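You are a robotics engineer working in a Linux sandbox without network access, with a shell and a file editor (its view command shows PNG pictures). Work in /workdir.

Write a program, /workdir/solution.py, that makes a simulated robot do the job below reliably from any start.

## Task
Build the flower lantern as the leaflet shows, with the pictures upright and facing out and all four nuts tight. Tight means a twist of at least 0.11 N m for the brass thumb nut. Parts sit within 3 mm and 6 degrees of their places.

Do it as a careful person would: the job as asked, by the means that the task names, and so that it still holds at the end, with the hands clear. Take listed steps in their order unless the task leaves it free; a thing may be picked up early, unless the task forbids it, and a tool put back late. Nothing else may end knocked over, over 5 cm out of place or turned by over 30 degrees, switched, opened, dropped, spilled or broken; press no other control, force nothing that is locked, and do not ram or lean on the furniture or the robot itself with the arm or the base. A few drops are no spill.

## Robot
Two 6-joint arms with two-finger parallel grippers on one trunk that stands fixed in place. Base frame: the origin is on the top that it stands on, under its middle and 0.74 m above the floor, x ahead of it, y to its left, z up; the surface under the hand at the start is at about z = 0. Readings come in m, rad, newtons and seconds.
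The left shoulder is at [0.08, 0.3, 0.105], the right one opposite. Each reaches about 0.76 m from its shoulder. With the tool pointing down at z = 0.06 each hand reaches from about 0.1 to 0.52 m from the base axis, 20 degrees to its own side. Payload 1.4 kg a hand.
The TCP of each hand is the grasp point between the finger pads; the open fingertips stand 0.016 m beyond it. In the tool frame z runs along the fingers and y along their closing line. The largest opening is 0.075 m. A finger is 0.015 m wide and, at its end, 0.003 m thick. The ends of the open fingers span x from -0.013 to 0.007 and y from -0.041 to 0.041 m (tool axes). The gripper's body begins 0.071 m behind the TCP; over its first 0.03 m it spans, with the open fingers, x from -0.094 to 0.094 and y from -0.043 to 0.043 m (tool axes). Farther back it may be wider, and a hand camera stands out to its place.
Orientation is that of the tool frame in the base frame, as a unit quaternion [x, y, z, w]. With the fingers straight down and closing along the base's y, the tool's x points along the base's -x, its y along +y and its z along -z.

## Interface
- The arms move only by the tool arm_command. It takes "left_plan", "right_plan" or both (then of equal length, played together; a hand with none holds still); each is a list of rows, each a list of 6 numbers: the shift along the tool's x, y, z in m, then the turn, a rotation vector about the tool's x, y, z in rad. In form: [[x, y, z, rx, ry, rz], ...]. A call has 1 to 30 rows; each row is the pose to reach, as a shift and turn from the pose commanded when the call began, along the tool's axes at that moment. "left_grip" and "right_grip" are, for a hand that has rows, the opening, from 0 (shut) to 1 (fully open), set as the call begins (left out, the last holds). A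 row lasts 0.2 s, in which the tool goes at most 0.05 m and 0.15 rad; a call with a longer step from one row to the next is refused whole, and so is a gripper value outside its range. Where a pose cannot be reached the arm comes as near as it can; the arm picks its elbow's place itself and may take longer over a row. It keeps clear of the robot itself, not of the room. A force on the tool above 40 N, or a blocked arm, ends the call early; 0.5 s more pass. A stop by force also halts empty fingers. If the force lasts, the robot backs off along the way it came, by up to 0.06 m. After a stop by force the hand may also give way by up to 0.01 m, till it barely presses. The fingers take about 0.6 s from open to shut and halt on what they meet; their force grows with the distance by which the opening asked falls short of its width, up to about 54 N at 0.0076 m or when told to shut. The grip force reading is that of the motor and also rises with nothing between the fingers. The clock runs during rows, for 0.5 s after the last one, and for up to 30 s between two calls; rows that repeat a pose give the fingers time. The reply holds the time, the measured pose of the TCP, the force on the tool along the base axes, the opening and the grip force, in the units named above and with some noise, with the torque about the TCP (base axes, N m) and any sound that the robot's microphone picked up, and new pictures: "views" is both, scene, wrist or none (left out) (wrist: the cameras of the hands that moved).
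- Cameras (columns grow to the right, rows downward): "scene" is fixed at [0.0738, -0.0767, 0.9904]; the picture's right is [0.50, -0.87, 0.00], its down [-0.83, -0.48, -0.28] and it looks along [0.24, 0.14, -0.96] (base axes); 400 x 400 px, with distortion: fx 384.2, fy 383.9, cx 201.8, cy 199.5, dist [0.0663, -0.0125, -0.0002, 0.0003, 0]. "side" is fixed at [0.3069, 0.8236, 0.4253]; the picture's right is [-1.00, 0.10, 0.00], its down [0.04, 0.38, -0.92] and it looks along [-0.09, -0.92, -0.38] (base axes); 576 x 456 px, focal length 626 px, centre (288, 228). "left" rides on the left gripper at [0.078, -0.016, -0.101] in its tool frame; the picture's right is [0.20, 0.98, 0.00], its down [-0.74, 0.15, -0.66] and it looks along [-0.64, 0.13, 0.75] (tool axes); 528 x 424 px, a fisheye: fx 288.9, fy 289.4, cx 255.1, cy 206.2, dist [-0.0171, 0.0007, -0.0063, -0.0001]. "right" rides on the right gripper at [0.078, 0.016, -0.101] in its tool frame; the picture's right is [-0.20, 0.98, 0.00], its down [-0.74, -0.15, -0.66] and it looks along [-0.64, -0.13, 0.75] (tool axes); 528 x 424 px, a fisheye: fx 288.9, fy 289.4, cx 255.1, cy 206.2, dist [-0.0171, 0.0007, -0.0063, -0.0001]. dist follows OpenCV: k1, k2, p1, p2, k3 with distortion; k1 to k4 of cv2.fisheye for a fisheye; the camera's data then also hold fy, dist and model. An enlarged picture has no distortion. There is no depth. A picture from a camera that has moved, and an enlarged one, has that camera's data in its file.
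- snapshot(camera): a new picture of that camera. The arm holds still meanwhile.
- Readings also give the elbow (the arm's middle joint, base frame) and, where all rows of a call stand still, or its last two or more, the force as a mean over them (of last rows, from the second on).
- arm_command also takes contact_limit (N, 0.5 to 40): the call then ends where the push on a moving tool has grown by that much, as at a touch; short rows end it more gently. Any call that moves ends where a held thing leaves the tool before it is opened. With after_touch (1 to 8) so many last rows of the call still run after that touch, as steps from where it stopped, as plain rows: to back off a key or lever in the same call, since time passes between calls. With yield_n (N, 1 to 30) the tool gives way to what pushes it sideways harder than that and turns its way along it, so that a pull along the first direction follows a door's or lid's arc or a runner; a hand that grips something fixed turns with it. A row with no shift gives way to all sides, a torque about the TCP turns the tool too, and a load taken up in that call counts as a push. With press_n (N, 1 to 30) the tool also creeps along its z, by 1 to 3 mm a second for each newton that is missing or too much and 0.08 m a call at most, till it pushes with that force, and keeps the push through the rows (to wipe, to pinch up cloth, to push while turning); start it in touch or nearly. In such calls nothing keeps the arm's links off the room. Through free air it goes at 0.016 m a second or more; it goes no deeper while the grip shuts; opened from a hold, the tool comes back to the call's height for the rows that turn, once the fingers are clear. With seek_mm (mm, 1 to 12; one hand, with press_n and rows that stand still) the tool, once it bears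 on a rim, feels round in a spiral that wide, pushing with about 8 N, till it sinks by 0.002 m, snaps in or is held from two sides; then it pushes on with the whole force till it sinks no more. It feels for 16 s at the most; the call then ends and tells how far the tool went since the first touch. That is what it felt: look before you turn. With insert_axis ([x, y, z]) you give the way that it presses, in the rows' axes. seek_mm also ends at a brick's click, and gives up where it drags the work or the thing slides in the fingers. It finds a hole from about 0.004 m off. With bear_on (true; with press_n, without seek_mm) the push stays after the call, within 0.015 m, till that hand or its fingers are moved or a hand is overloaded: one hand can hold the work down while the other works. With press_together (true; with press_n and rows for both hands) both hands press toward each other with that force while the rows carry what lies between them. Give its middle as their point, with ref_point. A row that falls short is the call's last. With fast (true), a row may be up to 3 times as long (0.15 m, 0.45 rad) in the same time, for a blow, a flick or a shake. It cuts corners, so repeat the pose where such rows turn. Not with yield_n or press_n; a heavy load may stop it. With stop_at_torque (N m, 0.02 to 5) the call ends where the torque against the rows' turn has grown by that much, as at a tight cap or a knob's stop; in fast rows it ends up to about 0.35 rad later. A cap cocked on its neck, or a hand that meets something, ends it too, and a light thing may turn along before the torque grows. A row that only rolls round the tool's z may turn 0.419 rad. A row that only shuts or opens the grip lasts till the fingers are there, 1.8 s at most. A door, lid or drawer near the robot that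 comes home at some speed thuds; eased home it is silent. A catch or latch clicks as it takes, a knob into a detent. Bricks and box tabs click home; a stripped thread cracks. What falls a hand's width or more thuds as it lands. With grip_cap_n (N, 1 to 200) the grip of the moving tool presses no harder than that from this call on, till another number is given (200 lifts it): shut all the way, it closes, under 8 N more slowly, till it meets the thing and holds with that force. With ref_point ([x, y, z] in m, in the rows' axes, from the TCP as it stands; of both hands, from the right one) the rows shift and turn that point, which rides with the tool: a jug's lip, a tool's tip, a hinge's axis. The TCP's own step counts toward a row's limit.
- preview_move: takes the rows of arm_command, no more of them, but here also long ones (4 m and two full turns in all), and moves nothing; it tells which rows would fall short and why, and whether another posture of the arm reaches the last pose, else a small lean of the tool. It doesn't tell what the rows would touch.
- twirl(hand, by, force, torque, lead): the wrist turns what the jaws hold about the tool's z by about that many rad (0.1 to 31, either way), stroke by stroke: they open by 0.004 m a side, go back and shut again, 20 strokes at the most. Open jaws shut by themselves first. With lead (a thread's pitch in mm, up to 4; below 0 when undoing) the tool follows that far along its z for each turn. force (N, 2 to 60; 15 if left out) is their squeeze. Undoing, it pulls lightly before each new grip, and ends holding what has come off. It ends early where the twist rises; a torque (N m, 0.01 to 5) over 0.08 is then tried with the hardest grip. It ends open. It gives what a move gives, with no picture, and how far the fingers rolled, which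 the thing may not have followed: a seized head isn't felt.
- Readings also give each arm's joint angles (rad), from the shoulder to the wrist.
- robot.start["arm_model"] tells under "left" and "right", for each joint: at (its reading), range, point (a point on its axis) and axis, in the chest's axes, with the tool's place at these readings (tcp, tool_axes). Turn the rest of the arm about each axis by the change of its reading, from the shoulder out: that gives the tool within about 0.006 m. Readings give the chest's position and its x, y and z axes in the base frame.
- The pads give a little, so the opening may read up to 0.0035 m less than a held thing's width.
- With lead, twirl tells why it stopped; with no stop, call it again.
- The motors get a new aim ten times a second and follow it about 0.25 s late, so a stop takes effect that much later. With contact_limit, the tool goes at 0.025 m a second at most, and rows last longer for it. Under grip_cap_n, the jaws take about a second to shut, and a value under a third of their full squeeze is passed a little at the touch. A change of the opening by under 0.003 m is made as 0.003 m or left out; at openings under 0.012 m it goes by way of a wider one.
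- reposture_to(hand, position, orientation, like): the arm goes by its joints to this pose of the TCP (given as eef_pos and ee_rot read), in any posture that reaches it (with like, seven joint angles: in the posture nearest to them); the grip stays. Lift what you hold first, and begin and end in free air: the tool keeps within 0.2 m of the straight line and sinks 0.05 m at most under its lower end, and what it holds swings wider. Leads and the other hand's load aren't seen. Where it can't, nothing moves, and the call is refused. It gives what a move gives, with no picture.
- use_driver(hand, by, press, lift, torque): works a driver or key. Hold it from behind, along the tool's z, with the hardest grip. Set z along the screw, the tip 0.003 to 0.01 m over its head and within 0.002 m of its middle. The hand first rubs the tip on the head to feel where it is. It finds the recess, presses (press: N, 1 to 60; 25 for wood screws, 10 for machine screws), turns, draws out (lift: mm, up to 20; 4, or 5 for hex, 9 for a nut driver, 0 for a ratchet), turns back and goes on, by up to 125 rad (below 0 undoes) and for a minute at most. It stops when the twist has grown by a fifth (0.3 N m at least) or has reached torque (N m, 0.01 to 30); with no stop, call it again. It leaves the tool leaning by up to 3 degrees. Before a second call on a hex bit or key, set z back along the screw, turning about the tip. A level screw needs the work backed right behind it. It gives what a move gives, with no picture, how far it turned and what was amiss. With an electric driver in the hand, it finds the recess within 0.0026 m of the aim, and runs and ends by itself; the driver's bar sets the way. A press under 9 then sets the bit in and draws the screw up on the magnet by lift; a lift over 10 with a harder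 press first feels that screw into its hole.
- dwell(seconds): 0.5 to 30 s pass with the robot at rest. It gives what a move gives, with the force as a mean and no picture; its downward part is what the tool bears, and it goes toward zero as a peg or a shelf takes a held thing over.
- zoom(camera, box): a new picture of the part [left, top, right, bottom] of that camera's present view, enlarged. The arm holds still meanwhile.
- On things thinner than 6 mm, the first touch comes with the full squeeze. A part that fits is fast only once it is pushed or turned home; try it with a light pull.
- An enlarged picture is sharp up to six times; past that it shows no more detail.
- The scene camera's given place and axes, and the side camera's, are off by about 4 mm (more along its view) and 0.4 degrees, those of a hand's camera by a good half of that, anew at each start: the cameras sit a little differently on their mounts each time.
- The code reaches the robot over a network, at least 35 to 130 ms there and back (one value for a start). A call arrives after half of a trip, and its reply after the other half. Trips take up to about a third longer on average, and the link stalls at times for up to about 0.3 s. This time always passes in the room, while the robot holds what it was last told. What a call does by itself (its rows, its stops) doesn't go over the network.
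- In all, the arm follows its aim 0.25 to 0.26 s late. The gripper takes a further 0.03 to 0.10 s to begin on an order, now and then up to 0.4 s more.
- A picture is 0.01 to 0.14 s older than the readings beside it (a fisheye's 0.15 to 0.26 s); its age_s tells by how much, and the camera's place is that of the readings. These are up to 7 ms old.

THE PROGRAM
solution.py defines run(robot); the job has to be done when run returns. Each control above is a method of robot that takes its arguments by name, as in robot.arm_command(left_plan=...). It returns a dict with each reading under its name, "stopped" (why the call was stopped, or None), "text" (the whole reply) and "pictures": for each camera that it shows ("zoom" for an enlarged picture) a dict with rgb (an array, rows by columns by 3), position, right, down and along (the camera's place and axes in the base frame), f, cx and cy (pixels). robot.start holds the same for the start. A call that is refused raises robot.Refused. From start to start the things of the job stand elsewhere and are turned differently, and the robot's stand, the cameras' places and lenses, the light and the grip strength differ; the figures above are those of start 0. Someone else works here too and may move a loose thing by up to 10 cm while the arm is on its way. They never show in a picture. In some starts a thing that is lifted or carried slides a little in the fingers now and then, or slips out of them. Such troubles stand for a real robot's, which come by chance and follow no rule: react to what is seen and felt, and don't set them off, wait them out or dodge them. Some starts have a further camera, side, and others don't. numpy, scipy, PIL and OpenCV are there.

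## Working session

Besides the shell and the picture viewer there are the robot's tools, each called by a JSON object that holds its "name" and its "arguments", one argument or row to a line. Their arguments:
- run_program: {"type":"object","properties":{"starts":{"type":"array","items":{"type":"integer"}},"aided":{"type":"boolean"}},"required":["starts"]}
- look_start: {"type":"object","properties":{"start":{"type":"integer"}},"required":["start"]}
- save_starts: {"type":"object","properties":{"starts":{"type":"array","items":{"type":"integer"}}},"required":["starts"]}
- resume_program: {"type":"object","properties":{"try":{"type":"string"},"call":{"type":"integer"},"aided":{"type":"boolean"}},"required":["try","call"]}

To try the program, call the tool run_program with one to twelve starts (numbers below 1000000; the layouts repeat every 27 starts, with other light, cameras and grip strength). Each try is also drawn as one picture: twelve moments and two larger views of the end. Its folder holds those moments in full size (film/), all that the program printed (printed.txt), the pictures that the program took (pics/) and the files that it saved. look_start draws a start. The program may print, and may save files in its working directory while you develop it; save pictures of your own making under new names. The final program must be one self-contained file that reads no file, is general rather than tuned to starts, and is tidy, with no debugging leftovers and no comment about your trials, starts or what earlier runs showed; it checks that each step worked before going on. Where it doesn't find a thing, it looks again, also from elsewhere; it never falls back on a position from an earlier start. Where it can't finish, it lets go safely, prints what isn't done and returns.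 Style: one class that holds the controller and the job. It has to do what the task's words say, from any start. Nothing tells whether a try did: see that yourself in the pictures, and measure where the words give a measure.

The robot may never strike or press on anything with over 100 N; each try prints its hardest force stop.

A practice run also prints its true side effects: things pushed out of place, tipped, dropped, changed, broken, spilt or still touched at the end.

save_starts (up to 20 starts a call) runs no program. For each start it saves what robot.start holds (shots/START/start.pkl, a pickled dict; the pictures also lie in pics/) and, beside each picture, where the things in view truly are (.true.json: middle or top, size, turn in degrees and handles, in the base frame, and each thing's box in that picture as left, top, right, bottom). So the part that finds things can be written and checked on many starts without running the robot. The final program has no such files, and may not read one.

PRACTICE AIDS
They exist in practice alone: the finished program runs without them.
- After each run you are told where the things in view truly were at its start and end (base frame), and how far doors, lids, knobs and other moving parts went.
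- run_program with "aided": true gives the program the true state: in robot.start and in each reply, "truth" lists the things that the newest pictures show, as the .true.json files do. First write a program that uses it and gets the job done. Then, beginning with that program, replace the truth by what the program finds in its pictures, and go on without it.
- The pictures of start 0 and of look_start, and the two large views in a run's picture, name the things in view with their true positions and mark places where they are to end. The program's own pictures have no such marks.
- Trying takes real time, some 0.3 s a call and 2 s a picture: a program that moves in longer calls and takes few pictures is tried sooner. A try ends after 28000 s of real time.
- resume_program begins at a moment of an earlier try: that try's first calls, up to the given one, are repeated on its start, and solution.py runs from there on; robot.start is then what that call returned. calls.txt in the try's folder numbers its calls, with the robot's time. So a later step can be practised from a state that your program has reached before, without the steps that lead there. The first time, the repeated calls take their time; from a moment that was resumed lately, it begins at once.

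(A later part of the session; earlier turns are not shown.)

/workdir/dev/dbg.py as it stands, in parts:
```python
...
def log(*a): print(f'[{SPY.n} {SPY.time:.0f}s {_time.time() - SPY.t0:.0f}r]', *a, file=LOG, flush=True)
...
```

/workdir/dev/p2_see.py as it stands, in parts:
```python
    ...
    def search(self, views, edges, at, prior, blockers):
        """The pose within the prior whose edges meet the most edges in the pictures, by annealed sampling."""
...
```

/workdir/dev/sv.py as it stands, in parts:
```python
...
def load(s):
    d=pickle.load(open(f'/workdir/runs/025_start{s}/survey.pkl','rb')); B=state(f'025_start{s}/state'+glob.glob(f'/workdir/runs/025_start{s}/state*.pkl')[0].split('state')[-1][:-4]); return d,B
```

{"name": "run_program", "arguments": {
  "starts": [149,141]
}}

```text
start 149: the program ran to its end; ended at 51 s after 19 calls; force stops 0; side effects: none; picture: runs/031_start149/film.png
truly, at the start (base frame, m): lantern base middle [0.444, -0.244, 0.077], turned -84.0 degrees; battery candle middle [0.375, -0.507, 0.04], turned 6.0 degrees; grooved corner post middle [0.281, -0.124, 0.06], turned -91.0 degrees; grooved corner post middle [0.345, -0.125, 0.06], turned -91.0 degrees; grooved corner post middle [0.409, -0.126, 0.06], turned -91.0 degrees; grooved corner post middle [0.473, -0.127, 0.06], turned -91.0 degrees; flower panel middle [0.285, -0.024, 0.056], turned -91.0 degrees; flower panel middle [0.349, -0.025, 0.056], turned -91.0 degrees; flower panel middle [0.413, -0.026, 0.056], turned -91.0 degrees; flower panel middle [0.477, -0.027, 0.056], turned -91.0 degrees; lantern top frame middle [0.432, -0.411, 0.022], turned -91.0 degrees; lantern roof middle [0.283, -0.532, 0.03], turned 5.0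 degrees; brass thumb nut middle [0.328, -0.216, 0.016], turned 43.0 degrees; brass thumb nut middle [0.32, -0.411, 0.016], turned 89.0 degrees; brass thumb nut middle [0.269, -0.358, 0.016], turned 89.0 degrees; brass thumb nut middle [0.189, -0.492, 0.007], turned -26.0 degrees
truly, at the end (base frame, m): lantern base middle [0.444, -0.244, 0.077], turned -84.0 degrees; battery candle middle [0.375, -0.507, 0.04], turned 6.0 degrees; grooved corner post middle [0.281, -0.124, 0.06], turned -91.0 degrees; grooved corner post middle [0.345, -0.125, 0.06], turned -91.0 degrees; grooved corner post middle [0.409, -0.126, 0.06], turned -91.0 degrees; grooved corner post middle [0.473, -0.127, 0.06], turned -91.0 degrees; flower panel middle [0.285, -0.024, 0.056], turned -91.0 degrees; flower panel middle [0.349, -0.025, 0.056], turned -91.0 degrees; flower panel middle [0.413, -0.026, 0.056], turned -91.0 degrees; flower panel middle [0.477, -0.027, 0.056], turned -91.0 degrees; lantern top frame middle [0.432, -0.411, 0.022], turned -91.0 degrees; lantern roof middle [0.283, -0.532, 0.03], turned 5.0 degrees; brass thumb nut middle [0.328, -0.216, 0.016], turned 43.0 degrees; brass thumb nut middle [0.32, -0.411, 0.016], turned 89.0 degrees; brass thumb nut middle [0.269, -0.358, 0.016], turned 89.0 degrees; brass thumb nut middle [0.189, -0.492, 0.007], turned -26.0 degrees
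left 1.45 1.445; left 1.5 1.5; left 1.53 1.525; q5 2.05 2.045; q5 -2.05 -2.043; 
right 1.45 1.457; right 1.5 1.509; right 1.53 1.51; q5 2.05 2.04; q5 -2.05 -2.043; 
before 44.0 q [-0.603, 0.102, 1.103, 1.3, 1.566, 1.792] dq [3.0, -2.0, -3.0, -0.0, 4.0, 8.0] ["right joints allow a turn about the tool's z of: [0.175, -1.047]"]
beyond 45.2 q [-0.605, 0.099, 1.105, 1.299, 1.565, 2.036] dq [5.0, 1.0, -5.0, 1.0, 5.0, 364.0] ['right hand out of reach, approached as far as the arm can: row 3 (row 3: joint 6 at its end (1 is at the shoulder); short by 0.004 m and 0.105 rad)', "right joints allow a turn about the tool's z of: [0.0, -1.047]"]
back 48.2 q [-0.607, 0.098, 1.107, 1.293, 1.56, 0.663] dq [7.0, 2.0, -7.0, 7.0, 10.0, 337.0] ["right joints allow a turn about the tool's z of: [1.396, -2.793]"]
reposture 48.9 q [-0.606, 0.098, 1.108, 1.293, 1.56, 0.663] dq [-0.0, 0.0, -1.0, 1.0, -0.0, -0.0] []
after 50.7 q [-0.601, 0.099, 1.104, 1.298, 1.57, 0.005] dq [1.0, 1.0, -4.0, 2.0, 0.0, -5.0] ["right joints allow a turn about the tool's z of: [2.094, -2.094]"]

start 141: the program ran to its end; ended at 51 s after 19 calls; force stops 0; side effects: none; picture: runs/031_start141/film.png
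truly, at the start (base frame, m): lantern base middle [0.405, 0.124, 0.077], turned 5.0 degrees; battery candle middle [0.482, -0.166, 0.04], turned 151.0 degrees; grooved corner post middle [0.263, 0.22, 0.06], turned -90.0 degrees; grooved corner post middle [0.327, 0.221, 0.06], turned -90.0 degrees; grooved corner post middle [0.391, 0.221, 0.06], turned -90.0 degrees; grooved corner post middle [0.455, 0.222, 0.06], turned -90.0 degrees; flower panel middle [0.264, 0.32, 0.056], turned -90.0 degrees; flower panel middle [0.328, 0.321, 0.056], turned -90.0 degrees; flower panel middle [0.392, 0.321, 0.056], turned -90.0 degrees; flower panel middle [0.456, 0.322, 0.056], turned -90.0 degrees; lantern top frame middle [0.421, -0.063, 0.022], turned -90.0 degrees; lantern roof middle [0.232, -0.13, 0.03], turned 87.0 degrees; brass thumb nut middle [0.308, -0.014, 0.016], turned 90.0 degrees; brass thumb nut middle [0.312, 0.023, 0.016], turned -149.0 degrees; brass thumb nut middle [0.265, 0.023, 0.016], turned 132.0 degrees; brass thumb nut middle [0.283, -0.054, 0.016], turned -65.0 degrees
truly, at the end (base frame, m): lantern base middle [0.405, 0.124, 0.077], turned 5.0 degrees; battery candle middle [0.482, -0.166, 0.04], turned 151.0 degrees; grooved corner post middle [0.263, 0.22, 0.06], turned -90.0 degrees; grooved corner post middle [0.327, 0.221, 0.06], turned -90.0 degrees; grooved corner post middle [0.391, 0.221, 0.06], turned -90.0 degrees; grooved corner post middle [0.455, 0.222, 0.06], turned -90.0 degrees; flower panel middle [0.264, 0.32, 0.056], turned -90.0 degrees; flower panel middle [0.328, 0.321, 0.056], turned -90.0 degrees; flower panel middle [0.392, 0.321, 0.056], turned -90.0 degrees; flower panel middle [0.456, 0.322, 0.056],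 turned -90.0 degrees; lantern top frame middle [0.421, -0.063, 0.022], turned -90.0 degrees; lantern roof middle [0.232, -0.13, 0.03], turned 87.0 degrees; brass thumb nut middle [0.308, -0.014, 0.016], turned 90.0 degrees; brass thumb nut middle [0.312, 0.023, 0.016], turned -149.0 degrees; brass thumb nut middle [0.265, 0.023, 0.016], turned 132.0 degrees; brass thumb nut middle [0.283, -0.054, 0.016], turned -65.0 degrees
left 1.45 1.442; left 1.5 1.495; left 1.53 1.524; q5 2.05 2.022; q5 -2.05 -2.05; 
right 1.45 1.445; right 1.5 1.495; right 1.53 1.525; q5 2.05 2.043; q5 -2.05 -2.046; 
before 44.4 q [-0.601, 0.104, 1.095, 1.304, 1.569, 1.795] dq [1.0, -4.0, 5.0, -4.0, 1.0, 5.0] ["right joints allow a turn about the tool's z of: [0.175, -1.047]"]
beyond 45.5 q [-0.602, 0.1, 1.106, 1.296, 1.569, 2.051] dq [2.0, -0.0, -6.0, 4.0, 1.0, 349.0] ['right hand out of reach, approached as far as the arm can: row 3 (row 3: joint 6 at its end (1 is at the shoulder); short by 0.004 m and 0.105 rad)', "right joints allow a turn about the tool's z of: [0.0, -1.047]"]
back 48.5 q [-0.604, 0.102, 1.095, 1.304, 1.565, 0.658] dq [4.0, -2.0, 5.0, -4.0, 5.0, 342.0] ["right joints allow a turn about the tool's z of: [1.396, -2.793]"]
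reposture 49.3 q [-0.604, 0.104, 1.092, 1.307, 1.566, 0.659] dq [-0.0, -2.0, 3.0, -3.0, -1.0, -2.0] []
after 51.1 q [-0.602, 0.103, 1.093, 1.306, 1.568, 0.007] dq [2.0, -3.0, 7.0, -6.0, 2.0, -7.0] ["right joints allow a turn about the tool's z of: [2.094, -2.094]"]
```

```bash
cd /workdir/runs; for d in 027_* 030_*; do python3 - $d <<'E'
import sys,re,numpy as np
kind=None; last=0; out=[]
for l in open(sys.argv[1]+'/log.txt'):
    m=re.search(r'TOOK (\w+)',l)
    if m: kind=m[1]; last=np.zeros(3); k=0
    m=re.search(r'\[(\d+) .*HELD \[(.*?)\]mm \[(.*?)\]deg(.*)',l)
    if m:
        v=np.array(m[2].split(),float); k+=1
        t=re.search(r'T\[(.*?)\]',m[4])
        if np.linalg.norm(v-last)>1.5 and k<5: out.append(f"{m[1]}:{kind}#{k} {v[0]:.0f},{v[2]:.0f} a{float(m[3].split()[1]):.0f} Tz{t[1].split()[2] if t else ''}")
        last=v
print(sys.argv[1],' | '.join(out))
E
done; cd /workdir/dev; grep -n "self.slack(" p*.py | cut -c1-170; python3 -c "
import pickle; d=pickle.load(open('/workdir/shots/0/start.pkl','rb')); print([k for k in d])"
```

```text
027_start108 
027_start110 306:panel#1 2,-0 a1 Tz-0.2
027_start116 234:panel#1 2,-0 a1 Tz-0.5 | 863:roof#2 1,-1 a0 Tz1.8
027_start118 
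027_start128 
027_start130 1404:roof#2 -2,2 a2 Tz-0.2
030_start136 
030_start141 345:panel#1 3,7 a-0 Tz-0.3
030_start145 222:panel#2 4,-7 a-4 Tz14.5 | 225:panel#3 4,-5 a-6 Tz12.8
030_start148 160:post#2 1,2 a0 Tz0.1 | 296:panel#1 1,3 a-0 Tz-0.2 | 333:panel#2 2,5 a-0 Tz0.6
030_start149 197:post#2 1,2 a0 Tz0.
030_start155 53:candle#1 1,-1 a2 Tz1.5 | 66:candle#3 0,1 a2 Tz0.7 | 138:post#1 12,17 a2 Tz1.1 | 151:post#2 21,12 a9 Tz-0.3 | 481:panel#1 2,5 a-0 Tz1.1
p1_arm.py:138:        if self.slack(path).min() < -0.004:
p1_arm.py:215:            nodes = nodes[np.r_[True, True, ((room > margin) & (self.slack(nodes) > 0.01))[2:]]]
p1_arm.py:221:                tools, slack = self.tool(arm, leg), self.slack(leg)
p1_arm.py:244:        if self.slack(goal) < 0:
p3_look.py:82:        cloud, tools = self.obstacles(), tools[self.slack(self.aim(arm, tools)) > 0.07]
p3_look.py:106:            novelty *= self.slack(self.aim(arm, tools)) > 0.02
p4_plan.py:42:        return tools[np.argmax(np.minimum(self.slack(self.aim(arm, np.array(tools))), 0.02))]
p4_plan.py:47:        slack = self.slack(q).min(0)
p4_plan.py:196:            runs, count = ndimage.label((self.slack(q) > 0.035) & (lengths < 0.3))
['stopped', 'text', 'time_s', 'left_eef_pos', 'left_ee_rot', 'left_contact_force', 'left_torque', 'left_opening', 'left_finger_force', 'left_joint angles', 'left_elbow', 'right_eef_pos', 'right_ee_rot', 'right_contact_force', 'right_torque', 'right_opening', 'right_finger_force', 'right_joint angles', 'right_elbow', 'chest position', 'chest axes', 'pictures', 'arm_model']
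```

```bash
cd /workdir/dev; grep -h "TWIST" ../runs/030_*/log.txt ../runs/029_*/log.txt | cut -c1-130
```

```text
[564 751s 1688r]    TWIST 0.189 [  0.     6.76   0.37   3.78  11.51  16.02  18.9   17.37]
[674 925s 2039r]    TWIST 0.242 [  0.     1.05  10.4   16.39  18.47  22.83  24.2 ]
[791 1098s 2385r]    TWIST 0.168 [  0.     0.61  15.69  16.77  12.92]
[803 1112s 2415r]    TWIST 0.196 [  0.     2.2   14.9   17.71  19.59  13.11]
[935 1301s 2799r]    TWIST 0.2 [  0.     3.78  14.05  14.21  10.1    5.39   1.76   5.46  16.34  19.51  20.01]
[550 654s 1527r]    TWIST 0.191 [  0.     0.84  12.91  19.08  17.15]
[662 824s 1871r]    TWIST 0.235 [  0.     1.92   0.49   7.96  13.06  15.57  17.81  18.67  23.52]
[774 980s 2209r]    TWIST 0.216 [  0.     0.6   10.84   7.16   4.03  14.23  15.69  18.83  20.44  20.37  21.58]
[903 1152s 2553r]    TWIST 0.18 [  0.     4.38  17.99  16.01]
[915 1164s 2580r]    TWIST 0.211 [  0.     4.77  19.32  21.11  16.36]
[679 853s 2165r]    TWIST 0.15 [  0.     3.39  10.35   6.92   5.01   1.39   3.13   5.41  11.82  14.28  15.03]
[693 868s 2198r]    TWIST 0.177 [  0.     0.79  15.68  16.15  17.73  14.47]
[704 879s 2227r]    TWIST 0.173 [  0.     4.1   12.5   17.26  16.09]
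[720 894s 2271r]    TWIST 0.176 [  0.     1.13   4.74   4.35   3.53   1.95   8.19  13.73  17.56  16.57  12.04]
[736 909s 2319r]    TWIST 0.183 [  0.     1.55   5.43   0.09   1.02   9.05   0.4    8.3   18.26  17.74  14.22]
[764 961s 2437r]    TWIST 0.193 [  0.     2.59   6.77   1.1    1.98   7.18  15.36  19.31  17.08]
[837 1085s 2707r]    TWIST 0.259 [  0.     2.64   8.28   6.93   3.38   0.24   2.98  16.31  19.33  22.77  25.88]
[961 1299s 3132r]    TWIST 0.181 [  0.     2.3   14.85  12.3    9.78   7.48   2.54   0.65   7.02  14.67  18.07]
[975 1314s 3173r]    TWIST 0.195 [  0.     1.24  16.51  18.15  19.53  18.18]
[1047 1435s 3496r]    TWIST 0.23 [  0.     4.18  14.91  17.31  22.97  19.62]
[467 586s 1366r]    TWIST 0.247 [  0.     5.37   5.87  12.57  17.19  19.17  20.2   19.24  24.69]
[552 723s 1655r]    TWIST 0.222 [  0.     3.46  19.24  22.21  22.01  18.52]
[646 869s 1951r]    TWIST 0.251 [  0.     4.11  20.2   23.22  22.64  25.12]
[752 1028s 2291r]    TWIST 0.246 [  0.     5.55  19.13  22.44  24.6 ]
[514 644s 1471r]    TWIST 0.162 [  0.     0.52   3.61   6.06   5.68   7.85  10.5   11.01  16.21  15.97  15.48]
[527 658s 1508r]    TWIST 0.237 [  0.     0.77  17.52  18.49  22.19  23.73]
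[622 802s 1818r]    TWIST 0.273 [  0.     0.36  15.07  20.34  20.98  22.22  27.34]
[699 783s 1985r]    TWIST 0.252 [  0.     6.18   7.36  10.23  13.56  16.61  18.3   19.91  23.05  25.2 ]
[814 966s 2333r]    TWIST 0.236 [  0.     5.62   7.96   6.36   1.59   7.24  15.3   18.77  18.96  20.26  23.6 ]
[922 1132s 2648r]    TWIST 0.255 [  0.     2.2    6.03   3.48   6.67  14.61  16.49  17.88  22.07  22.97  25.55]
[1019 1275s 2924r]    TWIST 0.244 [  0.     2.27  13.71  16.64  17.4   19.56  21.56  24.39]
```

```bash
cd /workdir/runs; ls 030_start145 | grep -v "^state" ; cat 030_start145/printed.txt | tail -5; grep -l "TRUE brass" */log.txt
```

```text
calls.txt
dbg
film
film.png
log.txt
pics
printed.txt
solution.py
Trying again: the lantern is not where it was
Trying again: a nut does not become tight
Trying again: the nut is not where it was
The lantern is built.
1468 s
024_start10/log.txt
024_start2/log.txt
024_start20/log.txt
024_start22/log.txt
```

```bash
cd /workdir/runs; for spec in "145 660 766" "136 775 804" "141 885 916"; do set -- $spec; echo == $1; awk -F'[][ ]' -v a=$2 -v b=$3 '$2>=a && $2<=b' 030_start$1/log.txt | grep -E "TWIST|fit frame|   nut|swing shut" | sed -E 's/ [0-9]+s [0-9]+r//; s/dq .*//' | cut -c1-120; done
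```

```text
== 145
[660]    swing shut 10 4.4s twist 0.101 open 16.6 
[663]    fit frame placed [-1.78 -6.62  0.1 ]mm [-0.   -0.01 -7.36]deg share 0.34 160
[663]    fit frame placed [-1.93 -7.8  -0.09]mm [ 0.    0.01 -9.32]deg share 0.88 160
[663]    nut True [ 0.08 -0.17  0.47]mm 
[679]    TWIST 0.15 [  0.     3.39  10.35   6.92   5.01   1.39   3.13   5.41  11.82  14.28  15.03]
[681]    fit frame placed [ 0.65 -0.25 -0.11]mm [ 0.   -0.03 -0.2 ]deg share 0.9 145
[681]    nut True [-0.07  0.31  0.62]mm 
[693]    TWIST 0.177 [  0.     0.79  15.68  16.15  17.73  14.47]
[695]    fit frame placed [ 0.35  0.09  0.05]mm [ 0.   -0.02 -0.36]deg share 0.89 142
[695]    nut True [-0.14 -0.    0.48]mm 
[704]    TWIST 0.173 [  0.     4.1   12.5   17.26  16.09]
[706]    fit frame placed [ 0.45  0.32  0.1 ]mm [ 0.01 -0.02 -0.48]deg share 0.9 118
[706]    nut True [-0.31 -0.04  0.59]mm 
[720]    TWIST 0.176 [  0.     1.13   4.74   4.35   3.53   1.95   8.19  13.73  17.56  16.57  12.04]
[722]    fit frame placed [ 0.44 -0.05  0.1 ]mm [-0.01 -0.04 -0.02]deg share 0.88 142
[722]    nut True [-0.37  0.09  0.76]mm 
[736]    TWIST 0.183 [  0.     1.55   5.43   0.09   1.02   9.05   0.4    8.3   18.26  17.74  14.22]
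[738]    fit frame placed [-0.06  0.2  -0.01]mm [-0.01 -0.03 -0.11]deg share 0.89 145
[738]    nut True [-0.39  0.13  0.77]mm 
[742]    fit frame placed [ 0.45  0.16  0.  ]mm [-0.   -0.   -0.03]deg share 0.88 142
[742]    nut True [ 0.33  0.56  0.88]mm 
[744]    swing shut 10 4.4s twist 0.052 open 16.9 
[746]    swing shut 10 4.6s twist 0.057 open 16.9 
[748]    swing shut 10 4.3s twist 0.070 open 16.9 
[751]    fit frame placed [-1.51  0.01  0.  ]mm [ 0.   -0.    1.41]deg share 0.09 105
[751]    fit frame placed [-4.94 -9.29 -0.  ]mm [ -0.     0.   -11.42]deg share 0.4 108
[751]    nut True [-0.56  0.06  0.98]mm 
[764]    TWIST 0.193 [  0.     2.59   6.77   1.1    1.98   7.18  15.36  19.31  17.08]
== 136
[775]    swing shut 7 2.5s twist 0.043 open 16.5 
[777]    swing shut 7 2.5s twist 0.051 open 16.5 
[779]    swing shut 7 2.5s twist 0.031 open 16.5 
[782]    fit frame placed [-0.71  0.44 -0.01]mm [-0.01 -0.01  0.52]deg share 1.0 44
[782]    nut True [-1.33 -1.2   0.45]mm 
[791]    TWIST 0.168 [  0.     0.61  15.69  16.77  12.92]
[793]    fit frame placed [ 0.05  0.24  0.01]mm [ 0.   -0.    0.17]deg share 0.95 21
[793]    nut True [-1.02 -0.49  0.76]mm 
[803]    TWIST 0.196 [  0.     2.2   14.9   17.71  19.59  13.11]
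== 141
[887]    fit frame placed [ 0.06 -0.1   0.13]mm [-0.01  0.    0.  ]deg share 0.92 126
[887]    nut True [-1.4  -1.62 -0.16]mm 
[889]    swing shut 7 2.4s twist 0.053 open 16.8 
[891]    swing shut 7 2.9s twist 0.091 open 16.4 
[894]    fit frame placed [-0.15  0.03  0.06]mm [-0.01  0.01 -0.07]deg share 1.0 62
[894]    nut True [-0.26 -1.4   0.98]mm 
[903]    TWIST 0.18 [  0.     4.38  17.99  16.01]
[905]    fit frame placed [ 0.3   0.59 -0.13]mm [-0.02  0.01  0.  ]deg share 0.95 102
[905]    nut True [-1.76 -1.28  0.39]mm 
[915]    TWIST 0.211 [  0.     4.77  19.32  21.11  16.36]
```

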